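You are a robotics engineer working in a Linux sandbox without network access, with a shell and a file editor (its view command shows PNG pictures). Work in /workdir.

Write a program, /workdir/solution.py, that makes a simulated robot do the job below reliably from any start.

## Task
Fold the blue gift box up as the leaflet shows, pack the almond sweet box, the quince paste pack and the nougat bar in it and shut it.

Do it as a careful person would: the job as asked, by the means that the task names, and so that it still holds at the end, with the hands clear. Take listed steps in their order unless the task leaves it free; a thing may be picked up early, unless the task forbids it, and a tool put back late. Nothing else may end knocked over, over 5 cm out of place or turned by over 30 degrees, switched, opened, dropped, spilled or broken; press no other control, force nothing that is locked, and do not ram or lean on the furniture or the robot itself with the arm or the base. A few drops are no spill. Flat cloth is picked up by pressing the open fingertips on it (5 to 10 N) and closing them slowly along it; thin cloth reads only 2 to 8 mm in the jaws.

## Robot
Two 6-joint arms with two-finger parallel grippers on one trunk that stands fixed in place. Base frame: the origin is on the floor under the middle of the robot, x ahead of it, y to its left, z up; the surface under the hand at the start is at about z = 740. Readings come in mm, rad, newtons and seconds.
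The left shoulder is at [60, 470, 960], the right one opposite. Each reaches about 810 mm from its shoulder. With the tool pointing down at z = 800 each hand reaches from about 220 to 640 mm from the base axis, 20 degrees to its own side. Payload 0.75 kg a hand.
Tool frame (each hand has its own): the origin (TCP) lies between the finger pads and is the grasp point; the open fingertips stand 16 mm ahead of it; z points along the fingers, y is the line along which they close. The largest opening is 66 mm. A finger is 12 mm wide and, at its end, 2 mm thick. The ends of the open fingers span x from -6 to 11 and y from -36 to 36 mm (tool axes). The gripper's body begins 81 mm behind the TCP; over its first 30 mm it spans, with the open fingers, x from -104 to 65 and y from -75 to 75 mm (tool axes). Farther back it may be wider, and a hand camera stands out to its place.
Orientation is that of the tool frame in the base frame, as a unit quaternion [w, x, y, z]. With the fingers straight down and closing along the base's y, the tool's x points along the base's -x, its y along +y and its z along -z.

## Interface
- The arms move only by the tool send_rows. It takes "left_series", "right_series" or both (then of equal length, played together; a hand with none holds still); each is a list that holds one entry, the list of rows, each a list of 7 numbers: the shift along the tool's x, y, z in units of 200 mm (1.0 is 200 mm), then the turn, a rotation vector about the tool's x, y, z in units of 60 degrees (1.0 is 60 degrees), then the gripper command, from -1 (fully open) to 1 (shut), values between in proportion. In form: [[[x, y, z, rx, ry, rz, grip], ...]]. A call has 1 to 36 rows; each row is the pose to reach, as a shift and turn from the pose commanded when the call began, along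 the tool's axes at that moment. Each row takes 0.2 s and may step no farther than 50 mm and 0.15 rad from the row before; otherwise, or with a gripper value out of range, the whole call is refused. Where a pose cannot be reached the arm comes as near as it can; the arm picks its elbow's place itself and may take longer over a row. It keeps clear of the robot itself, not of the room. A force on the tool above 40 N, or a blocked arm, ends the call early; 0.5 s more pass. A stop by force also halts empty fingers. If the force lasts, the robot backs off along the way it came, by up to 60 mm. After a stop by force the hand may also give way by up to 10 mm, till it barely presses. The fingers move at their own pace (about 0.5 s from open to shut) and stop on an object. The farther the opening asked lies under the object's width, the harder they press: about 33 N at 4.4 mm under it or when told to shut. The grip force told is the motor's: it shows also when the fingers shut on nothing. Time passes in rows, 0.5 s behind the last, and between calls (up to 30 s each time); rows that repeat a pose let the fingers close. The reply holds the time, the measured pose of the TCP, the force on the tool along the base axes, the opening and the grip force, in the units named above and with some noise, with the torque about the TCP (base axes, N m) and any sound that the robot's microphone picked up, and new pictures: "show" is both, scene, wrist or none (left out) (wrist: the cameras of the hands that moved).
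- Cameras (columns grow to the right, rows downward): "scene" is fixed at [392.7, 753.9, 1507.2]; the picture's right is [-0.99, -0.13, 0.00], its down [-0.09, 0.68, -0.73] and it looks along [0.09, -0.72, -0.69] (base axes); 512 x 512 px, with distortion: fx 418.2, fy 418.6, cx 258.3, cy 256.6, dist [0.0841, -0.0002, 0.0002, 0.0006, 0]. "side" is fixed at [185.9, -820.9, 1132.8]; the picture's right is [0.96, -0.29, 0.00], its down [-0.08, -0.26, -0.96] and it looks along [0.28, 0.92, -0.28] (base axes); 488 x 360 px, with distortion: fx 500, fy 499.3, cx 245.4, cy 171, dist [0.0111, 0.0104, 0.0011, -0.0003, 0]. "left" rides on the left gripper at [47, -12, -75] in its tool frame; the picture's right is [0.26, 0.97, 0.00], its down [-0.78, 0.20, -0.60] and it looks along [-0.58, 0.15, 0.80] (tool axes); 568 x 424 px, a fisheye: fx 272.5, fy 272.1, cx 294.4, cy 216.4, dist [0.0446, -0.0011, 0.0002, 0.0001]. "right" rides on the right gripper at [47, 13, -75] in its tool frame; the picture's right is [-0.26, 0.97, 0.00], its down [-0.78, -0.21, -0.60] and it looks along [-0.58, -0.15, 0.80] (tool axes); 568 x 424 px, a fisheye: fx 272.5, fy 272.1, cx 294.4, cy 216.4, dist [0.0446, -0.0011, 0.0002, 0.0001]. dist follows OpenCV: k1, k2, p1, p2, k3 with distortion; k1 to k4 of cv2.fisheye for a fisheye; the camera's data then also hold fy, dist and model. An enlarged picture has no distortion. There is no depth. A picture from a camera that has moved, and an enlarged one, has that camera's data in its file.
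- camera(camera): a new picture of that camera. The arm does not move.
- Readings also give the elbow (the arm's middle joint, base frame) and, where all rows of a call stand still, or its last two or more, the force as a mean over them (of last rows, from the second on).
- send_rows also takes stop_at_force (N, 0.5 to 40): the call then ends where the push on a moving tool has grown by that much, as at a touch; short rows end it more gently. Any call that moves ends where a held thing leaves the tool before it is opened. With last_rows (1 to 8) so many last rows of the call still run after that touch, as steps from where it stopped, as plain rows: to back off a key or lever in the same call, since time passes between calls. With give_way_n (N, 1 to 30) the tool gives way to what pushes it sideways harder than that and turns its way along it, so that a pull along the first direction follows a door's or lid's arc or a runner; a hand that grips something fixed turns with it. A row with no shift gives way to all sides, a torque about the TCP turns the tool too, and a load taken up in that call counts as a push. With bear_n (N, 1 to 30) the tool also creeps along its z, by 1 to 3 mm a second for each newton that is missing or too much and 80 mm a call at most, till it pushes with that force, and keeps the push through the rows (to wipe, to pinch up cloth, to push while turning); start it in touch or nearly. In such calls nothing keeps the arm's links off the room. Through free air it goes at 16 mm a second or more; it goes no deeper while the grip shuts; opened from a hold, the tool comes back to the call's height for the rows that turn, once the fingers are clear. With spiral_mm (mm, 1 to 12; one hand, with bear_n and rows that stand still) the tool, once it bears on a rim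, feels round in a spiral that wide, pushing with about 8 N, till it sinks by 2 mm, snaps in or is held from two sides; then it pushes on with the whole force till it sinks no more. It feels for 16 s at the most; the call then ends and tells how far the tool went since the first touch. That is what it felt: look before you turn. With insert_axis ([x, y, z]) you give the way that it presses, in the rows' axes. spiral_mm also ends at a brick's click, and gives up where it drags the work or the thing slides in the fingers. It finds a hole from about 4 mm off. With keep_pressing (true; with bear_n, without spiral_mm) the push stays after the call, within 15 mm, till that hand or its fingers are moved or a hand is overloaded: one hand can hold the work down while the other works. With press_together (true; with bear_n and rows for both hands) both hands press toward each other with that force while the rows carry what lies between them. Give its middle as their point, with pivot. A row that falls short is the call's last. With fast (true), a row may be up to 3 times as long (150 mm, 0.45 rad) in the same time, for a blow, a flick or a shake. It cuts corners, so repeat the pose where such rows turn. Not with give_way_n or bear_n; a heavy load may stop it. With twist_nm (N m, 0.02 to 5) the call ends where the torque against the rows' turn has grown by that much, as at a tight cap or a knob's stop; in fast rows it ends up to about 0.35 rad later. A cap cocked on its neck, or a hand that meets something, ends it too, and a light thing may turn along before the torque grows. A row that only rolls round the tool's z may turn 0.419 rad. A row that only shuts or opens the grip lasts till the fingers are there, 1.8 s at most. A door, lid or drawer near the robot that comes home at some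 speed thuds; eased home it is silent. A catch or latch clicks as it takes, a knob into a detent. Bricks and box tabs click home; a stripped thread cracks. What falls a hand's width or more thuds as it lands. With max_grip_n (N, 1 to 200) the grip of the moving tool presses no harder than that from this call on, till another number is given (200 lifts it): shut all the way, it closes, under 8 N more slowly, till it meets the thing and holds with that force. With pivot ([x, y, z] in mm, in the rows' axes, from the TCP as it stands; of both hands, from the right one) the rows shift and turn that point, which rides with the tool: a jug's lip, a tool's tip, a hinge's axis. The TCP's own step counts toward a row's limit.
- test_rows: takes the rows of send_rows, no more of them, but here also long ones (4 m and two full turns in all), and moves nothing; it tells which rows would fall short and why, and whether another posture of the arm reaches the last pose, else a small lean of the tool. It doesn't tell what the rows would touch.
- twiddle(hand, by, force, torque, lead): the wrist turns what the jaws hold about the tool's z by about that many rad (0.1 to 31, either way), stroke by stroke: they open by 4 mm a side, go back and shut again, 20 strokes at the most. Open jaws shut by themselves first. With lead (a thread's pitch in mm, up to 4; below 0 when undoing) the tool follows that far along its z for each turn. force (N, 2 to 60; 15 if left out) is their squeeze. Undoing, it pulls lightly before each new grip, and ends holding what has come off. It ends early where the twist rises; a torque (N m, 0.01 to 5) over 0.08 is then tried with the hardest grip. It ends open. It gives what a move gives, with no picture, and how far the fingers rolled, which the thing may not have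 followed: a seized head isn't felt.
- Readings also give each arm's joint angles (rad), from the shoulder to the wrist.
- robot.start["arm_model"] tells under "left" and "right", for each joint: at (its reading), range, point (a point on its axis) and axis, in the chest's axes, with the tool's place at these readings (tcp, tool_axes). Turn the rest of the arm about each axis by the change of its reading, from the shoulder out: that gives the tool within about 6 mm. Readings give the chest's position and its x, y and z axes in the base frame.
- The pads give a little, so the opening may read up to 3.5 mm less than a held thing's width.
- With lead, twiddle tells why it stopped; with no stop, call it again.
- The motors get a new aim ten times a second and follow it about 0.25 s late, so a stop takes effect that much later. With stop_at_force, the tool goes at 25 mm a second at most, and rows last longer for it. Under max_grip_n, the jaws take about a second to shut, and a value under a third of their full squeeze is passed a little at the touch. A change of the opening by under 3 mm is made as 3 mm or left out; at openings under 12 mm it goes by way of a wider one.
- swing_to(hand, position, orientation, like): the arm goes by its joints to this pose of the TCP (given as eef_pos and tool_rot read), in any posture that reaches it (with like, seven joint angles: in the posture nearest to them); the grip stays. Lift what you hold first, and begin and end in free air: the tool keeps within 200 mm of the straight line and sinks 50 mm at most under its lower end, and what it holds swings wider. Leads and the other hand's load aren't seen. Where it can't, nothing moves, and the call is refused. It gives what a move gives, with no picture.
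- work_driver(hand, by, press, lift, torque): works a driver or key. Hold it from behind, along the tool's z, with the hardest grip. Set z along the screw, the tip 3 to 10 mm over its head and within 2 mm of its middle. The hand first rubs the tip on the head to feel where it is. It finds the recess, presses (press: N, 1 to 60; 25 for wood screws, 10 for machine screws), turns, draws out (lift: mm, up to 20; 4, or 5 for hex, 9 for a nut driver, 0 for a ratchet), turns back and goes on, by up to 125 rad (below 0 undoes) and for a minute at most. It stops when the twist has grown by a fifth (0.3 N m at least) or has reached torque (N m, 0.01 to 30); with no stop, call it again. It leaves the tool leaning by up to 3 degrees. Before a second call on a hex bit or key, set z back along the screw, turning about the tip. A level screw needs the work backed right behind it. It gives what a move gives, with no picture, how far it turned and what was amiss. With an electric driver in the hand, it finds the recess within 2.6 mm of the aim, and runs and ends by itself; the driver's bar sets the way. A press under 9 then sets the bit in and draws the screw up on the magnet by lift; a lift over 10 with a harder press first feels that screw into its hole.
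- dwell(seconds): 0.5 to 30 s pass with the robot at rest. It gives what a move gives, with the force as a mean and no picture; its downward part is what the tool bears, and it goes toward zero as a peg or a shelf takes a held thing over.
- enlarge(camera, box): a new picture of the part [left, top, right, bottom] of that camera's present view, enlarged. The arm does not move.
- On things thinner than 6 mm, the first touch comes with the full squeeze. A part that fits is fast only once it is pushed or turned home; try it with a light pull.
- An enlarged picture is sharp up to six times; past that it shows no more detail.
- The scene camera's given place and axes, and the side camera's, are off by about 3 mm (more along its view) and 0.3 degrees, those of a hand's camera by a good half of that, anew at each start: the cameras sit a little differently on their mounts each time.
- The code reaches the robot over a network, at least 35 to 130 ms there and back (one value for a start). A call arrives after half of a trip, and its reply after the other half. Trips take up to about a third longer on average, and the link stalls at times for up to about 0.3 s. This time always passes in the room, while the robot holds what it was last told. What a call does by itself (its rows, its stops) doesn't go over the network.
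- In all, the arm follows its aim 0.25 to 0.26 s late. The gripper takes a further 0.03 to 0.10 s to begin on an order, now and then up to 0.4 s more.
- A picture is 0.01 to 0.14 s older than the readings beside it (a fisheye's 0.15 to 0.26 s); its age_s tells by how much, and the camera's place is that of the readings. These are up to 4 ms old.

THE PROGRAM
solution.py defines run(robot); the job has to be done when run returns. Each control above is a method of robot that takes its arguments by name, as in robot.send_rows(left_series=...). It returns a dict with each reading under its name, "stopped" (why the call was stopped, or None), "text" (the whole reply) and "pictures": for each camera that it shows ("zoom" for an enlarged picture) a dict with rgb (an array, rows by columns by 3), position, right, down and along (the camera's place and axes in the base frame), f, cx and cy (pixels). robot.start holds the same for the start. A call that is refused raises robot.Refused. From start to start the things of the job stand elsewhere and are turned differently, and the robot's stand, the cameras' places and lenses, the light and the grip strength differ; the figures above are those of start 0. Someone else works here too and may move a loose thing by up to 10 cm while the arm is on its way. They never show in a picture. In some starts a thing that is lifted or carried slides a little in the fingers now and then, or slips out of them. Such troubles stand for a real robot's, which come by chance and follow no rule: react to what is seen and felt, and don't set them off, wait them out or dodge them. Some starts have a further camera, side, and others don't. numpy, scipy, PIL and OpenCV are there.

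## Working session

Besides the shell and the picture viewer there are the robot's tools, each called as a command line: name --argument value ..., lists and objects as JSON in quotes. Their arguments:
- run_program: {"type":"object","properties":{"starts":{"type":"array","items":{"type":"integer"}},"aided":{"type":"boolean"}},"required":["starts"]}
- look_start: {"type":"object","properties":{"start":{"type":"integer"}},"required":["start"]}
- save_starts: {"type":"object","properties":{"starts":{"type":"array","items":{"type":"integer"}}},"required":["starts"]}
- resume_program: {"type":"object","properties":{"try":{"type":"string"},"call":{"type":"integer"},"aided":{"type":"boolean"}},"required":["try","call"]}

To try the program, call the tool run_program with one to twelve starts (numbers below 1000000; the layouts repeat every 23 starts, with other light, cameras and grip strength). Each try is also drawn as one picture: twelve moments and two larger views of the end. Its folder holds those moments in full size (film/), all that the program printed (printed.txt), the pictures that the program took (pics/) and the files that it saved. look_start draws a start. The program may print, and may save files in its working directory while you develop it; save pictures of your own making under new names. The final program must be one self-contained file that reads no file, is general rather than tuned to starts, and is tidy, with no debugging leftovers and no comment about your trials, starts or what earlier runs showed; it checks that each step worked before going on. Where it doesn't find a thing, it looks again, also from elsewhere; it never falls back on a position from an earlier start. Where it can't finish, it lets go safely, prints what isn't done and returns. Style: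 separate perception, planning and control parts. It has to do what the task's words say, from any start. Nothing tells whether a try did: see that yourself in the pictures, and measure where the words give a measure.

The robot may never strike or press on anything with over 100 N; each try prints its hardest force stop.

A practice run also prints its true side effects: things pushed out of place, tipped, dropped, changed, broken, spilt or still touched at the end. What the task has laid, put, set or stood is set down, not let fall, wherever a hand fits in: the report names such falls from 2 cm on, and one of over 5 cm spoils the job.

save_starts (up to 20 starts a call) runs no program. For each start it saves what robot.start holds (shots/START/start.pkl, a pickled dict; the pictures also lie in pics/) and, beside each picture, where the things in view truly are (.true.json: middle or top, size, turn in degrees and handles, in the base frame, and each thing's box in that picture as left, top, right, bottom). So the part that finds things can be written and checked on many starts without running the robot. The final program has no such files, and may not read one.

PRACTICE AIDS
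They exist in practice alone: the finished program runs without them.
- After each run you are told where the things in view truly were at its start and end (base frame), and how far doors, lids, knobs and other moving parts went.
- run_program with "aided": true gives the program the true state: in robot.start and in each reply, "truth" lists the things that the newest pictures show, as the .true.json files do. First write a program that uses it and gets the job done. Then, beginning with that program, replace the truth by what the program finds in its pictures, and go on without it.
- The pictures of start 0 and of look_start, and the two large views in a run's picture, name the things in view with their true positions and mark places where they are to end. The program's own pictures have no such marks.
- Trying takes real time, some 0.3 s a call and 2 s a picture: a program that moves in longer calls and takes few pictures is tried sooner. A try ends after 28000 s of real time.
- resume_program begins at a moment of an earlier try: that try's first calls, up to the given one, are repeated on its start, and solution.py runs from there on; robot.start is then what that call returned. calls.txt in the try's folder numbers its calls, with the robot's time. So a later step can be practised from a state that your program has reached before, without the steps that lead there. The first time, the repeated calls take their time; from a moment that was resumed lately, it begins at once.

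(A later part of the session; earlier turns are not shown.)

```bash
cd /workdir; cat src/arm.py src/work.py
```

```text
# ---------------------------------------------------------------- control
JOINTS = [0, 1, 3, 4, 5, 6]
FULL_GAP = 66.0
TIP = 16.0
TIP_MIDDLE = 2.6
# How far friction keeps each joint from its aim (rad) when it moves up or down.
LAG_UP = np.array([-4.2, -6.7, -9.6, -2.5, 0.0, -5.5]) * 1e-3
LAG_DOWN = np.array([5.3, 17.0, 7.6, 3.5, 4.0, 6.0]) * 1e-3
STIFFNESS = np.array([80, 180, 180, 60, 80, 30]) * 1e3  # of the joints, N mm / rad


class Mishap(Exception):
    """A move that went wrong. The step may be tried again."""


class Trouble(Exception):
    """A step that cannot be completed."""


class Link:
    """The robot's controls, its latest readings, and the number of clicks that it has heard."""

    def __init__(self, robot):
        self.robot, self.readings, self.clicks = robot, dict(robot.start), 0

    def call(self, control, **arguments):
        try:
            reply = getattr(self.robot, control)(**arguments)
        except self.robot.Refused as refusal:
            raise Mishap(f"{control} was refused: {refusal}") from None
        self.readings.update(reply)
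        self.clicks += sum(line.count("click") for line in reply["text"].splitlines() if line.startswith("heard"))
        return reply

    def wait(self, seconds):
        self.call("dwell", seconds=seconds)


class Chain:
    """The kinematics of one arm."""

    def __init__(self, model, chest):
        self.at = np.array(model["at"])[JOINTS]
        self.range = np.array(model["range"])[JOINTS]
        self.points = np.array(model["point"])[JOINTS] + chest
        self.axes = np.array([unit(model["axis"][j]) for j in JOINTS])
        u, _, v = np.linalg.svd(np.array(model["tool_axes"]).T)
        self.home = frame(u @ v, np.array(model["tcp"]) + chest)

    def links(self, q):
        """The tool's pose, and each joint's point and axis."""
        rot, pos, points, axes = np.eye(3), np.zeros(3), [], []
        for p, a, d in zip(self.points, self.axes, q - self.at):
            points.append(rot @ p + pos)
            axes.append(rot @ a)
            rot = rot @ rot_of(a * d)
            pos = points[-1] - rot @ p
        return frame(rot, pos) @ self.home, np.array(points), np.array(axes)

    def pose(self, q):
        return self.links(q)[0]

    def solve(self, pose, q):
        """The joint angles near q that give the pose, or come nearest to it."""
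        q = np.array(q, float)
        for _ in range(40):
            now, points, axes = self.links(q)
            error = np.r_[pose[:3, 3] - now[:3, 3], 200 * vec_of(pose[:3, :3] @ now[:3, :3].T)]
            if np.abs(error).max() < 0.01:
                break
            jac = np.vstack([np.cross(axes, now[:3, 3] - points).T, 200 * axes.T])
            step = np.linalg.solve(jac.T @ jac + 4 * np.eye(6), jac.T @ error)
            q += step * min(1, 0.4 / np.abs(step).max())
            q[2] = max(q[2], 0.15)
        return q

    def posture(self, pose):
        """The joint angles for a pose, with the elbow up and the wrist not flipped."""
        q = self.solve(pose, self.at)
        if q[4] < 0:
            q = self.solve(pose, q * [1, 1, 1, 1, -1, 1] + [0, 0, 0, np.pi, 0, np.pi])
        return np.radians(wrap(np.degrees(q)))

    def reaches(self, pose, q):
        return (np.linalg.norm(self.pose(q)[:3, 3] - pose[:3, 3]) < 1
                and (q > self.range[:, 0] + 0.04).all() and (q < self.range[:, 1] - 0.04).all())


def spaced(start, goals, step, angle=0.11, least=1):
    """Poses from start through the goals, at most step (mm) and angle (rad) apart."""
    out = []
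    for goal in goals:
        length = np.linalg.norm(goal[:3, 3] - start[:3, 3])
        rotation = np.linalg.norm(vec_of(start[:3, :3].T @ goal[:3, :3]))
        n = max(1, least, int(np.ceil(max(length / step, rotation / angle))))
        out += [blend(start, goal, (i + 1) / n) for i in range(n)]
        start = goal
    return out


class Arm:
    """Moves one hand in true coordinates, allowing for joint offsets and friction."""

    def __init__(self, link, name):
        self.link, self.readings, self.name, self.side = link, link.readings, name, SIDE[name]
        self.chain = Chain(self.readings["arm_model"][name], np.array(self.readings["chest position"]))
        self.offset = np.zeros(6)
        self.mount = np.eye(4)
        self.camera = inv(self.read) @ Picture(self.readings["pictures"][name]).pose
        self.asked_gap = FULL_GAP
        self.other = None
        self.forget_aim()

    def forget_aim(self):
        self.sent, self.goal, self.push, self.lag = self.read, self.pose, np.zeros(3), np.zeros(6)

    def recalibrate(self, offset, mount):
        self.goal = self.chain.pose(self.chain.solve(self.goal, self.q + self.offset) - self.offset + offset)
        self.offset, self.mount = offset, mount

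    @property
    def read(self):
        w, x, y, z = self.readings[self.name + "_tool_rot"]
        return frame(Rotation.from_quat([x, y, z, w]).as_matrix(), self.readings[self.name + "_eef_pos"])

    @property
    def q(self):
        return self.chain.solve(self.read, np.array(self.readings[self.name + "_joint angles"])[JOINTS])

    @property
    def pose(self):
        return self.chain.pose(self.q + self.offset)

    @property
    def height(self):
        """Of the fingers' ends over the table."""
        return apply(self.goal, TIP * EZ)[2] - TABLE_Z

    @property
    def gap(self):
        return self.readings[self.name + "_finger_gap"]

    @property
    def force(self):
        return np.array(self.readings[self.name + "_wrist_force"])

    def series(self, poses, gaps):
        """This hand's argument of send_rows."""
        steps = [inv(self.sent) @ pose for pose in poses]
        return {self.name + "_series": [[[*(d[:3, 3] / 200).tolist(), *(vec_of(d[:3, :3]) / (np.pi / 3)).tolist(),
                                          float(1 - 2 * gap / FULL_GAP)] for d, gap in zip(steps, gaps)]]}

    def send(self, poses, gaps, **options):
        stopped = self.link.call("send_rows", **self.series(poses, gaps), **options)["stopped"]
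        self.sent = self.read if stopped else poses[-1]
        if stopped:
            push, self.push = self.push, np.zeros(3)
            self.other.press_again()
            self.push = push
        return stopped

    def lead(self, poses, pushes):
        """What to command so that the hand comes to the given poses and pushes so hard there."""
        q, lag, out = self.q, self.lag, []
        for pose, push in zip(poses, pushes):
            new = self.chain.solve(pose, q + self.offset) - self.offset
            _, points, axes = self.chain.links(new)
            down = LAG_DOWN.copy()
            down[1] += 7.5e-5 * (np.linalg.norm((points[4] - points[1])[:2]) - 430)
            bend = np.cross(axes, apply(pose, TIP * EZ) - points) @ push / STIFFNESS
            lag = lag + np.clip(np.abs(new - q) / 0.004, 0, 1) * (np.where(new > q, LAG_UP, down) - lag)
            q = new
            out.append(self.chain.pose(q + bend - lag))
        return out, lag

    def move(self, goals, step=35, gap=None, push=None, free=True, stay=0, carrying=False, **options):
        """Goes along straight lines through the goals. A stop on the way is a Mishap.

        gap is the opening of the jaws and push the force of the fingertips, each one in all or
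        one for each goal; free says that the hand ends in free air, so that its readings tell
        what was last commanded.
        """
        goals = [goals] if isinstance(goals, np.ndarray) else list(goals)
        widths = np.broadcast_to(self.asked_gap if gap is None else gap, len(goals))
        forces = np.broadcast_to(0.0 if push is None else push, (len(goals), 3))
        poses, gaps, pushes = [], [], []
        for goal, width, force in zip(goals, widths, forces):
            start, before = (poses[-1], pushes[-1]) if poses else (self.goal, self.push)
            part = spaced(start, [goal], step, least=int(np.linalg.norm(force - before) / 3))
            poses += part
            gaps += [width] * len(part)
            pushes += list(np.linspace(before, force, len(part) + 1)[1:])
        for series in (poses, gaps, pushes):
            series += series[-1:] * stay
        slips = 0
        while poses:
            count = min(len(poses), 30)
            while True:
                led, lag = self.lead(poses[:count], pushes)
                parts = [spaced(a, [b], 48, 0.145) for a, b in zip([self.sent] + led, led)]
                if sum(map(len, parts)) <= 36:
                    break
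                count -= 3
            self.asked_gap = gaps[count - 1]
            stopped = self.send(sum(parts, []), [g for g, part in zip(gaps, parts) for _ in part], **options)
            if stopped:
                # Card that yields between the jaws is reported as a thing that has left them.
                slips += 1
                if carrying or slips > 8 or "left the tool" not in stopped:
                    self.forget_aim()
                    raise Mishap(stopped)
                row = int(re.search(r"row (\d+)", stopped).group(1))
                count = int(np.searchsorted(np.cumsum([len(part) for part in parts]), row))
            else:
                self.goal, self.push, self.lag = poses[count - 1], pushes[count - 1], lag
                if free and push is None:
                    self.sent = blend(self.sent, self.chain.pose(self.q - lag), 0.7)
            poses, gaps, pushes = poses[count:], gaps[count:], pushes[count:]

    def press_again(self):
        """A stop takes back the commands of both hands: this one takes up its push again."""
        self.sent = self.read
        if self.push.any():
            push, self.push = self.push, np.zeros(3)
            self.move(self.goal, push=push)

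    def bear(self, pose, force):
        """Sets the fingertips down at pose, and presses till force is read. Returns the push that this takes."""
        push = force / 3.5
        self.move([pose] * 2, push=[-2 * EZ, -push * EZ], step=3)
        push += np.clip(0.8 * (force - self.force[2]), -2, force / 2)
        self.move(pose, push=-push * EZ)
        return push

    def settle(self, within=1.5):
        for _ in range(2):
            if np.linalg.norm(self.pose[:3, 3] - self.goal[:3, 3]) > within:
                self.move(self.goal, stay=1)

    def route(self, goal):
        """Poses on the way to a goal in free air: the fingers on a straight line, the joints evenly."""
        first, last = self.q + self.offset, self.chain.posture(goal)
        if not self.chain.reaches(goal, last):
            raise Trouble(f"the {self.name} arm does not reach where it has to go")
        start, way = self.goal, []
        n = 2 + int(max(np.abs(last - first).max() / 0.1, np.linalg.norm(goal[:3, 3] - start[:3, 3]) / 33))
        for s in np.linspace(0, 1, n):
            pose = self.chain.pose((1 - s) * first + s * last)
            pose[:3, 3] = (1 - s) * start[:3, 3] + s * goal[:3, 3]
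            way.append(pose)
        return way

    def jaws(self, gap, rows=3, **options):
        self.asked_gap = gap
        self.send([self.sent] * rows, [gap] * rows, **options)

    def bodies(self):
        """The corners of convex bodies that cover the hand and the end of the forearm."""
        pose, points, _ = self.chain.links(self.q + self.offset)
        forearm = [cuboid(p - 45, p + 45) for p in (points[4], points[4] + 180 * unit(points[2] - points[4]))]
        parts = [finger_corners(self.gap + 4, side) for side in (1, -1)] + [
            cuboid((-30, -80, -100), (62, 80, -68)), cuboid((-130, -28, -140), (30, 28, -85)),
            cuboid((-42, -42, -240), (42, 42, -90))]
        return [apply(pose, part) for part in parts] + [np.vstack(forearm)]

    def look(self):
        """A picture from the hand's camera, with the camera's true pose."""
        self.link.wait(0.5)
        picture = Picture(self.link.call("camera", camera=self.name)["pictures"][self.name])
        picture.hand, picture.q, picture.given = self.name, self.q, picture.pose
        picture.tool, picture.gap = self.pose, self.gap
        picture.pose = self.camera_pose(picture.q, picture.given, self.offset, self.mount)
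        return picture

    def camera_pose(self, q, given, offset, mount):
        return self.chain.pose(q + offset) @ inv(self.chain.pose(q)) @ given @ mount


def move_together(ways, pushes):
    """Moves the arms in step. Both map each arm to a list; the poses lie close together."""
    link, count = next(iter(ways)).link, len(next(iter(ways.values())))
    for part in (slice(first, first + 30) for first in range(0, count, 30)):
        series = {}
        for arm, way in ways.items():
            led, arm.lag = arm.lead(way[part], pushes[arm][part])
            series.update(arm.series(led, [arm.asked_gap] * len(led)))
            arm.sent, arm.goal, arm.push = led[-1], way[part][-1], pushes[arm][part][-1]
        stopped = link.call("send_rows", **series)["stopped"]
        if stopped:
            for arm in ways:
                arm.forget_aim()
            raise Mishap(stopped)


# ---------------------------------------------------------------- control: moves that all steps share
HOLD_FORCE = 26.0


class Hands:
    """Both arms, and what is known of the box."""

    def __init__(self, robot):
        self.link = Link(robot)
        self.left, self.right = Arm(self.link, "left"), Arm(self.link, "right")
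        self.left.other, self.right.other = self.right, self.left
        self.box = on_table(350, 150, 0)
        self.angles = dict.fromkeys(PANELS, 0.0)  # of the creases, as expected after the last move
        self.seen = dict(self.angles)  # and as at the last look
        self.locked = set()  # panels that can no longer move
        self.contents = {}  # the places of the packed items in the box frame
        self.pictures = []  # of the last look
        self.holder = None  # the arm that holds the box
        self.false_alarm = False

    def view(self, arm, hidden=()):
        packed = [apply(self.box @ place, item_corners(name, 3)) for name, place in self.contents.items()]
        return BoxView(arm.look(), [*arm.other.bodies(), *packed, *hidden])

    def look(self):
        """Measures where the box is and how far its panels are folded."""
        held = self.holder is not None
        if self.holder is self.left:
            self.let_go()
        before = {name: angle for name, angle in self.seen.items() if abs(angle - self.angles[name]) > 10}
        free = [name for name in PANELS if name in before or abs(self.angles[name]) > 5 and name not in self.locked]
        views, agreement = [], 0
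        for goal in box_views(self.left.chain, self.right.goal, self.box, self.angles):
            self.fly(self.left, goal, gap=FULL_GAP)
            views.append(self.view(self.left))
            if len(views) > 1:
                box, angles, agreement = track_box(views, self.box, self.angles, free, before, held)
                if agreement > 0.9:
                    break
        if agreement < 0.7:
            raise Trouble("the box cannot be made out")
        self.false_alarm &= apart(box, self.box) < 8
        self.box, self.angles, self.seen = box, angles, dict(angles)
        self.pictures = [view.picture for view in views]

    def glance(self, arm, hidden=()):
        """Makes sure, just before a touch, that a box which no hand holds is still where it was."""
        if self.holder is None and not self.false_alarm:
            agreement, area = self.view(arm, hidden).agreement(self.box, self.angles)
            if area > 3000 and agreement < 0.8:
                self.false_alarm = True
                raise Mishap("the box seems to have been moved")
        self.false_alarm = False

    def fly(self, arm, goal, then=(), **options):
        """Takes a hand to a pose in free air, over the box and the board."""
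        obstacles = np.vstack([box_points(self.box, self.angles), box_points(self.box, self.seen), BOARD_SIDE])
        arm.move([*arched(arm.route(goal), obstacles), goal, *then], **options)

    def approach(self, arm, before, pose, gap):
        """Takes a hand to a pose at the box, by way of one before it."""
        self.fly(arm, before, gap=gap)
        self.glance(arm)
        arm.move(pose)

    def park(self, arm):
        if np.linalg.norm((arm.goal - parked(arm.name))[:3, 3]) > 20:
            self.fly(arm, parked(arm.name), gap=FULL_GAP)

    def take(self, arm, hold, gap=30, from_above=False):
        """Grips a panel; hold is the hand's pose in the box frame."""
        pose = self.box @ hold
        self.approach(arm, raised(pose, 50) if from_above else drawn_back(pose, 45), pose, gap)
        arm.settle()
        arm.jaws(0, rows=4)
        if not 1 < arm.gap < 13:
            raise Mishap("the jaws have not shut on the card")

    def release(self, arm, by):
        arm.jaws(30)
        arm.move(drawn_back(arm.goal, by))

    def lift_off(self, arm, by=90):
        arm.move([arm.goal, raised(arm.goal, 12), drawn_back(raised(arm.goal, 12), by)])

    def hold_down(self, arm, spot):
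        """Presses the floor to the table with shut fingers, so that the box cannot slide."""
        if self.holder is not arm:
            self.make_room(arm)
            pose = self.box @ spot
            self.approach(arm, drawn_back(pose, 110), raised(pose, 6), 0)
            arm.bear(pose, HOLD_FORCE)
            self.holder = arm

    def hold_front(self, arm, v=-22, force=8):
        """Grips the front wall and presses it down."""
        if self.holder is not arm:
            self.make_room(arm)
            self.take(arm, front_grip(arm.name, v), from_above=True)
            arm.move(arm.goal, push=-force * EZ)
            self.holder = arm

    def make_room(self, arm):
        self.let_go()
        self.park(arm.other)

    def let_go(self):
        """The hand that holds the box leaves it."""
        arm, self.holder = self.holder, None
        if arm is None:
            return
        if arm.height < 15:
            self.lift_off(arm)
        else:
            arm.move(arm.goal)
            arm.jaws(30)
            arm.move([raised(arm.goal, 40), frame(pos=60 * EZ - 10 * self.box[:3, 0]) @ arm.goal])
        if arm is self.right:
            self.park(arm)

    def withdraw(self):
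        """After a mishap: a hand that was at work opens and backs away."""
        for arm in (self.left, self.right):
            if arm is not self.holder:
                arm.forget_aim()
                arm.jaws(np.clip(arm.gap + 12, 30, FULL_GAP), max_grip_n=200)
                for back, up in ((25, 5), (40, 25)) if arm.height < 200 else ():
                    try:
                        arm.move(raised(drawn_back(arm.goal, back), up), step=12)
                    except Mishap:
                        arm.jaws(FULL_GAP)
        if self.holder is not self.right:
            self.park(self.right)

    def drag(self, places):
        """Slides the flat blank under the fingertips of both hands."""
        way, ways, pushes = [self.box] + spaced(self.box, places, 12, 0.08), {}, {}
        spots = drag_spots((self.left.chain, self.right.chain), way)
        for arm, spot in zip((self.left, self.right), spots):
            track = np.array([apply(place, spot) for place in way])
            start, *ways[arm] = (dragging(arm.chain, point) for point in track)
            self.approach(arm, raised(start, 60), raised(start, 6), 0)
            push = arm.bear(start, 17)
            pushes[arm] = [5.5 * step / max(np.linalg.norm(step), 2) - push * EZ for step in np.diff(track, axis=0)]
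            self.holder = self.left
        self.holder = None
        try:
            move_together(ways, pushes)
        finally:
            self.box = place_from(spots, [apply(arm.pose, TIP * EZ) for arm in ways])
        move_together({arm: [raised(arm.goal, up) for up in (0, 0, 5, 12, 30)] for arm in ways},
                      {arm: [share * arm.push[2] * EZ for share in (1, 0.3, 0, 0, 0)] for arm in ways})
        self.park(self.right)

    def slide(self, arm, hold, places):
        """Grips a wall from above, and leads the box over the table."""
        self.take(arm, hold, gap=34, from_above=True)
        try:
            arm.move([place @ hold for place in spaced(self.box, places, 25, 0.1)], stay=1, carrying=True)
        finally:
            self.box = levelled(arm.pose @ inv(hold))
        self.holder = arm
        self.let_go()

    def bring(self, station):
        """Brings the box to a station, unless it is near there, by whatever can be held of it so far."""
        flat = self.angles["front"] < 45
        for tolerance in (12, 10, 12, 16, 20):
            places = way_to(station, self.box)
            if apart(self.box, places[-1]) < tolerance * (1.6 if flat else 1):
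                return
            if "left outer" in self.locked:
                self.make_room(self.right)
                self.slide(self.right, front_grip("right", 25), places)
            else:
                self.make_room(self.left)
                if "right outer" in self.locked:
                    self.slide(self.left, side_grip(), places)
                elif flat:
                    self.drag(places)
                else:
                    self.slide(self.left, gripping("front", self.angles, (-97, 35), (1, 0)), places)
            self.look()
        raise Trouble("the box cannot be brought to where the hands reach it")
```

```bash
cd /workdir; cat src/plan.py
```

```text
# ---------------------------------------------------------------- planning
# Hand poses are worked out in the box frame for the left hand, and mirrored for the right.
MIRROR = np.diag([1.0, -1.0, 1.0, 1.0])


def for_hand(hand, pose):
    return pose if hand == "left" else MIRROR @ pose @ MIRROR


def tool_at(tip, z, y, across=0.0):
    """The pose with the fingers' ends at tip, or the point that far along the tool's y from them."""
    axes = aim(z, y)
    return frame(axes, np.asarray(tip, float) - axes @ [0, across, TIP])


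def touching(spot, z, y):
    """The pose of shut fingers whose lowest corner is at spot."""
    axes = aim(z, y)
    corner = [TIP_MIDDLE - 6 * np.clip(5 * axes[2, 0], -1, 1), -1.5 * np.clip(5 * axes[2, 1], -1, 1), TIP]
    return frame(axes, np.asarray(spot, float) - axes @ corner)


def leaning(out, back=0.0):
    """The way the fingers point when the hand leans outwards, and towards the lid."""
    return unit([-np.tan(np.radians(back)), -np.tan(np.radians(out)), -1])


def rolled(out, back, roll):
    """Tool axes for a leaning hand; roll 0 closes across the box, its camera on the near side."""
    return aim(leaning(out, back), [-sd(roll), cd(roll), 0])


def viewing(axes, target, distance):
    """The pose with these tool axes from which the camera sees target clear of the fingers."""
    return frame(axes, np.asarray(target, float) - axes @ (distance * unit([-0.36, 0.1, 0.93]) + [47, -12, -75]))


def parked(hand):
    return for_hand(hand, frame(rolled(0, 0, 0), [300, 400, 1040]))


# (lean outwards, lean away from the robot, roll, distance) of the views that calibrate a hand.
SURVEY = {"left": [(0, 0, 0, 300), (35, 0, 0, 210), (30, 20, -50, 220), (0, -25, -90, 210),
                   (0, -20, 20, 220), (40, 0, 90, 230), (10, -10, 110, 200)],
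          "right": [(30, 0, 0, 260), (45, 0, 10, 210), (40, 10, -50, 230), (15, -20, -90, 210),
                    (30, -25, 20, 220), (45, 0, 90, 230), (30, -15, 95, 210)]}


def survey_view(hand, index, box):
    y = np.clip(box[1, 3] + 20, 140, 220) if hand == "left" else -np.clip(box[1, 3] - 80, 20, 110)
    *axes, distance = SURVEY[hand][index]
    return for_hand(hand, viewing(rolled(*axes), [380, y, TABLE_Z], distance))


def box_views(chain, other, box, angles):
    """Poses from which the left hand sees the whole box, clear of the other hand at its pose."""
    points = box_points(box, angles)
    middle = (points.min(0) + points.max(0)) / 2
    distance = 150 + 0.72 * np.linalg.norm(points - middle, axis=1).max()
    for out, back, roll in ((0, 0, 0), (38, 0, 0), (5, 10, -75), (25, -15, 60)):
        options = [viewing(rolled(out + more, back + away, roll), middle, distance)
                   for away in (0, 10, 20, -12) for more in (0, 10, 20)]
        yield max(options, key=lambda pose: min(ease(chain, pose), room(pose, other) / 4, 10))


# Where the box has to stand for each part of the work, as (x, y, yaw), after the places on the way there.
STATIONS = {"flaps": [(345, 265, 0)],
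            "ends": [(345, 265, 30), (380, 160, 90)],
            "back": [(385, 105, 90)],
            "right": [(368, 218, 158)],
            "left": [(410, 225, 150), (425, 215, 90), (410, 190, 30), (400, 135, -14)],
            "packing": [(335, 110, 50)],
            "lid": [(340, 104, -12)]}
# Points over the part of the table where the board with the sweets stands.
BOARD_SIDE = np.array([(x, y, TABLE_Z + 35) for x in range(280, 640, 30) for y in range(-400, 30, 30)])


def way_to(station, box):
    *via, goal = STATIONS[station]
    yaw = wrap(yaw_of(box) - 70) + 70
    return [on_table(*place) for place in via if (yaw - place[2]) * (place[2] - goal[2]) > 0] + [on_table(*goal)]


def crease(name, angles, along):
    """A frame on a panel's crease: x the way the unfolded panel lies, z its parent's inner side."""
    parent, point, axis, _ = PANELS[name]
    return fold(angles)[parent] @ frame(np.column_stack([np.cross(EZ, axis), -axis, EZ]), point + along * np.abs(axis))


# For the panels that are pried up: the place along the crease, the panel's length, and which finger is outside.
PRYING = {"left inner": (0, 62, 1), "right inner": (0, 62, -1), "front": (30, 62.8, -1), "tuck": (0, 56.4, 1)}


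def prying(name, wide, angle, gap):
    """Jaws that were opened so wide across a panel, tilted about the inner finger's end."""
    along, length, flip = PRYING[name]
    foot = np.array([length + 4.5 - wide, 0, CARD / 2])
    upright = tool_at(foot, -EZ, flip * EX, -flip * gap / 2) @ frame(pos=[-TIP_MIDDLE, 0, 0])
    return crease(name, {}, along) @ turn(-EY, angle, foot) @ upright


def lifting(radius, angle, lean, gap=FULL_GAP, flip=1):
    """In a crease frame: the outer finger's end under the panel, which stands at that angle."""
    tip = radius * np.array([cd(angle), 0, sd(angle)]) + CARD / 2 * np.array([sd(angle), 0, -cd(angle)])
    pose = tool_at(tip, [-sd(lean), 0, -cd(lean)], flip * np.array([cd(lean), 0, -sd(lean)]), flip * gap / 2)
    return pose @ frame(pos=[6 * np.clip(5 * pose[2, 0], -1, 1) - TIP_MIDDLE, 0, 0])


def raised(pose, by):
    return frame(pos=by * EZ) @ pose


def drawn_back(pose, by):
    return pose @ frame(pos=-by * EZ)


def pressing(spot, lean, towards, roll):
    """Shut fingers on spot, the hand leaning towards one azimuth and its camera at another."""
    z = -np.array([sd(lean) * cd(towards), sd(lean) * sd(towards), cd(lean)])
    return touching(spot, z, np.cross(z, [cd(roll), sd(roll), 0]))


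def dragging(chain, spot):
    """Shut fingers on a spot of the table, leaning towards their shoulder the more the farther it is."""
    x, y, _ = chain.points[0] - spot
    azimuth = np.degrees(np.arctan2(y, x))
    return pressing(spot, np.interp(np.hypot(x, y), [330, 480, 730], [0, 8, 46]), azimuth, azimuth)


def drag_spots(chains, way):
    """Where the left and the right fingertips stand on the flat blank to slide it along a way."""
    def merit(spots):
        poses = [[dragging(chain, spot) for chain, spot in zip(chains, apply(place, spots))]
                 for place in way[::4] + way[-1:]]
        return min(min(*map(ease, chains, pair), room(*pair) / 4) for pair in poses)

    return max((np.array([(*left, CARD), (*right, CARD)]) for left in ((112, 74), (170, 90))
                for right in ((-46, -73), (-5, -110), (35, -135))), key=merit)


def place_from(spots, points):
    """The blank's place when two spots of it are at these points."""
    (x0, y0, _), (x1, y1, _) = spots[0] - spots[1], points[0] - points[1]
    turned = turn(EZ, np.degrees(np.arctan2(y1, x1) - np.arctan2(y0, x0)))
    return levelled(frame(pos=np.mean(points, 0) - apply(turned, spots.mean(0))) @ turned)


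def gripping(name, angles, spot, along, flip=1):
    """The jaws on both faces of a panel: their ends at spot of the blank, pointing along it."""
    pose = tool_at([*spot, CARD / 2], [*along, 0], flip * EZ) @ frame(pos=[-TIP_MIDDLE, 0, 0])
    return fold(angles)[name] @ pose


def lid_grip(back, slope, depth=90):
    return gripping("lid", {"back": back, "lid": slope - back}, (120 + depth, 0), (-1, 0), -1)


def under_tuck(tuck, depth, gap):
    """Open jaws, the lower finger so far under the tuck flap of the slightly lifted lid."""
    grip = gripping("tuck", {"back": 12, "lid": 13, "tuck": tuck}, (286.4 - depth, 0), (-1, 0), -1)
    return grip @ frame(pos=[0, 1.5 - gap / 2, 0])


def sweep(*keys, step=7):
    """Values from the first tuple through the others, none changing by more than step."""
    keys = np.array(keys, float).reshape(len(keys), -1)
    parts = [np.linspace(a, b, int(np.abs(b - a).max() / step) + 2)[1:] for a, b in zip(keys, keys[1:])]
    return np.squeeze(np.vstack(parts), axis=1) if keys.shape[1] == 1 else np.vstack(parts)


# Balls (x, y, z, radius in the tool frame) that cover a hand with its jaws at any opening.
HAND_BALLS = np.array([(2, y, 6, 14) for y in (-30, -10, 10, 30)] + [(0, y, -40, 34) for y in (-34, 0, 34)]
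                      + [(0, y, -84, 28) for y in (-58, -20, 20, 58)] + [(46, 0, -84, 28), (-98, 0, -112, 40)]
                      + [(0, 0, z, 40) for z in (-130, -170, -210)], float)


def room(pose, other):
    """The distance between two hands."""
    a, b, radii = apply(pose, HAND_BALLS[:, :3]), apply(other, HAND_BALLS[:, :3]), HAND_BALLS[:, 3]
    return (np.linalg.norm(a[:, None] - b, axis=2) - radii[:, None] - radii).min()


def box_points(box, angles):
    """Points along the edges of all panels."""
    folded = fold(angles)
    return np.vstack([apply(box @ folded[name], [[*p, 0] for p, _ in edge_points(outline, 16)])
                      for name, (_, _, _, outline) in PANELS.items()])


def headroom(pose, obstacles, margin=18):
    """The least height of the TCP, over that place and with those axes, at which the hand is clear."""
    balls, radii = apply(pose, HAND_BALLS[:, :3]), HAND_BALLS[:, 3:] + margin
    spare = radii ** 2 - ((balls[:, None, :2] - obstacles[:, :2]) ** 2).sum(2)
    tops = np.where(spare > 0, obstacles[:, 2] + np.sqrt(np.abs(spare)), TABLE_Z + radii)
    return pose[2, 3] + (tops - balls[:, 2:]).max()


def arched(way, obstacles):
    """The way, raised where it has to be, so that it rises once and comes down once."""
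    need = np.array([max(pose[2, 3], headroom(pose, obstacles)) for pose in way])
    need = np.maximum(need, np.maximum(np.r_[need[1:], 0], np.r_[0, need[:-1]]) - 15)
    heights = np.minimum(np.maximum.accumulate(need), np.maximum.accumulate(need[::-1])[::-1])
    return [raised(pose, height - pose[2, 3]) for pose, height in zip(way, heights)]


def at_side(side, pose):
    """In the box frame: a pose that is given in a side wall's crease frame."""
    return for_hand(side, crease("left outer", {}, -5) @ pose)


def astride(side, x, z, lean, gap):
    """Open jaws across a side wall, the outer finger's end at (x, z) of its crease frame.

    On the left side the wrist's range asks for the hand turned half round. It then has to lean
    away from the lid as it comes upright.
    """
    pose = tool_at([x, 0, z], [-sd(lean), 0, -cd(lean)], [-cd(lean), 0, sd(lean)], -gap / 2)
    if side == "left":
        tilt = np.interp(lean, [15, 50], [22, 0])
        pose = frame(pos=-0.55 * tilt * EY) @ pose @ turn(EZ, 180) @ turn(EY, -tilt, TIP * EZ)
    return at_side(side, pose @ frame(pos=[-TIP_MIDDLE, 0, 0]))


def under_flap(side, outer, rim, inner, depth, lean, gap):
    """The outer finger's end under the inner wall, so far from its edge."""
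    folded = fold({"left outer": outer, "left rim": rim, "left inner": inner})["left inner"]
    x, _, z = apply(inv(crease("left outer", {}, 0)) @ folded, [0, 220 - depth, 0])
    return astride(side, x, z, lean, gap)


# For each ear, keys of: its angle, the place of the touch (out from the crease, height on the wall),
# the hand's lean (outwards, towards the front), its roll and its opening. A high touch would tip
# the wall inwards until the ear jams on the card below. The back ears differ in the way the hand
# rolls to clear the lid, for the sake of the wrist's range.
BACK_EAR = [(-62, 60, 5, 50, -3, 0, 66), (-54, 50, 5, 51, -3, 0, 66), (-40, 46, 5, 51, -4, 0, 66), (0, 46, 5, 48, -8, 0, 66), (30, 44, 9, 41, -2, 0, 46)]
FRONT_EAR = [(-62, 50, 5, 45, 10, 0, 60), (-40, 45, 5, 45, 10, 0, 56), (0, 46, 5, 45, 10, 0, 40),
             (30, 44, 8, 42, 5, 0, 34), (60, 41, 16, 42, 2, 0, 28), (85, 40, 19, 42, 0, 0, 22),
             (105, 40, 18, 45, -5, 0, 0), (150, 40, 18, 48, -12, 0, 0)]
EAR_PUSH = {"right front": FRONT_EAR, "left front": FRONT_EAR,
            "right back": BACK_EAR + [(60, 40, 17, 42, 5, 0, 30), (85, 39, 21, 42, 15, 0, 20),
                                      (105, 38, 20, 38, 26, 20, 0), (150, 39, 18, 30, 25, 90, 0)],
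            "left back": BACK_EAR + [(60, 40, 17, 42, 5, -5, 30), (85, 39, 21, 43, 15, -25, 16),
                                     (105, 38, 20, 44, 21, -45, 0), (150, 39, 18, 44, 24, -55, 0)]}


def behind_ear(side, wall, wall_angle, angle):
    """The pose and opening with one fingertip low on the outer face of an ear at that angle."""
    name, end, keys = f"left {wall} ear", 1 if wall == "back" else -1, np.array(EAR_PUSH[f"{side} {wall}"])
    radius, height, out, forward, roll, gap = (np.interp(angle, keys[:, 0], column) for column in keys.T[1:])
    ear, z = fold({wall: wall_angle, name: angle})[name], leaning(out, -forward)
    axes = aim(z, np.cross(z, EY)) @ rot_of(np.radians(roll) * EZ)
    towards = ear[:3, 2] @ axes - np.interp(angle, [20, 70], [1, 0]) * axes[2]
    corner = [TIP_MIDDLE + np.clip(18 * towards[0], -6, 6), end * np.sign(axes[0, 1]) * gap / 2, TIP]
    return for_hand(side, frame(axes, apply(ear, [end * (56.5 + height), 85 + radius, 0]) - axes @ corner)), gap


def butting(side, x, z, lean, roll=None):
    """Shut fingers with the middle of their flat ends at (x, z) of a side wall's crease frame,
    the ends lying across the crease."""
    roll = np.interp(lean, [20, 60], [-20, 0]) if roll is None else roll
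    pose = tool_at([x, 0, z], [-sd(lean), 0, -cd(lean)], -EY) @ turn(EZ, roll)
    return at_side(side, pose @ frame(pos=[-TIP_MIDDLE, 0, 0]))


def front_grip(hand, v=-22):
    """The jaws on the front wall from above, the hand leaning to its own side."""
    return for_hand(hand, tool_at([-56.5, v, 43], leaning(33), -EX) @ frame(pos=[-TIP_MIDDLE, 0, 0]))


def side_grip():
    """The jaws on the finished right wall, from above."""
    return for_hand("right", tool_at([-5, 85, 30], -EZ, -EY) @ frame(pos=[-TIP_MIDDLE, 0, 0]))


def tuck_grip(lid, tuck):
    """The jaws on the left corner of the tuck flap."""
    inwards = -np.array([cd(55), sd(55)])
    return gripping("tuck", {"back": 89, "lid": lid, "tuck": tuck}, (262.4, 49) + 16 * inwards, inwards)


def wing_grip(hand, lid, angle, rise=46):
    folded = {"back": 89, "lid": lid, "left wing": angle}
    return for_hand(hand, gripping("left wing", folded, (178, 100), (-sd(rise), -cd(rise)), -1))


def behind_wing(hand, lid, angle, radius, behind, gap, rise=26):
    """The front fingertip on the outer face of that hand's wing; the hand stands out to the side,
    so many degrees behind the lid's plane and risen along it."""
    folded = fold({"back": 89, "lid": lid, "left wing": angle})
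    z = -folded["lid"][:3, :3] @ [sd(rise), cd(rise) * cd(behind), -cd(rise) * sd(behind)]
    y = -folded["lid"][:3, :3] @ [0, sd(behind), cd(behind)]
    pose = tool_at(apply(folded["left wing"], [186, 77.5 + radius, 0]), z, y, -gap / 2)
    return for_hand(hand, pose @ frame(pos=[-TIP_MIDDLE, 0, 0]))


def over_lid(spot, finger, lean, gap):
    """Open jaws over the lid's front edge, leaning to the front: the rear (1) or the front (-1)
    fingertip at spot."""
    pose = tool_at(spot, [sd(lean), 0, -cd(lean)], EX, finger * gap / 2)
    return pose @ turn(EY, np.interp(lean, [-8, 12], [-22, 0]), TIP * EZ) @ frame(pos=[-TIP_MIDDLE, 0, 0])


def on_tuck(lid, tuck, lean, gap):
    return over_lid(apply(fold({"back": 89, "lid": lid, "tuck": tuck})["tuck"], [266, -12, 0]), -1, lean, gap)


def on_lid(lid, lean, gap):
    return over_lid(apply(fold({"back": 89, "lid": lid})["lid"], [194, -12, 0]), 1, lean, gap)


def behind_box(clear):
    """The right hand's shut fingers behind the back wall."""
    return tool_at([62 + clear, -22, 40], leaning(-50, 41), -EY) @ frame(pos=[-TIP_MIDDLE, 0, 0])


def item_grip(size):
    """The jaws on the long sides of an item, in its frame (under its middle, x along it)."""
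    return tool_at([8, 0, size[2] - 11], [sd(24), 0, -cd(24)], EY) @ frame(pos=[-TIP_MIDDLE, 0, 0])


def ease(chain, pose):
    """How far an arm at this pose is from its limits, from a straight wrist and from its stand (degrees)."""
    q = chain.posture(pose)
    if not chain.reaches(pose, q):
        return -90
    limits = np.degrees(np.minimum(q - chain.range[:, 0], chain.range[:, 1] - q))
    stand = (apply(pose, HAND_BALLS[:, :3])[:, 0] - HAND_BALLS[:, 3]).min() - 170
    return min(*limits, np.degrees(q[4]) - 14, stand / 2)


def picking(chain, place, size):
    """The hand's pose for an item: from one end or the other, tilted sideways as little as will do."""
    def merit(option):
        return min(ease(chain, option[1]), ease(chain, raised(option[1], 60)), 7) - abs(option[0]) / 4

    return max(((tilt, place @ turn(EZ, end) @ turn(EX, tilt, [0, 0, size[2] - 10]) @ item_grip(size))
                for end in (0, 180) for tilt in (0, 5, -5, 10, -10, 15, -15, 22, -22)), key=merit)[1]


# Where each item lies across the box, and how far over the floor it is released.
PACKED = {"almond sweet box": (-41, 1.5), "quince paste pack": (43.5, 1.5), "nougat bar": (2.5, 5)}


def in_box(name):
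    """Where an item is released. Near a side wall it is tilted, so that the fingers clear the wall."""
    (_, width, _), v, height = ITEMS[name].size, *PACKED[name]
    tilt = np.sign(v) * np.interp(abs(v) + width / 2, [50, 66], [0, 16])
    return frame(pos=[1, v, CARD + height]) @ turn(EX, tilt, [0, -np.sign(v) * width / 2, 0])
```

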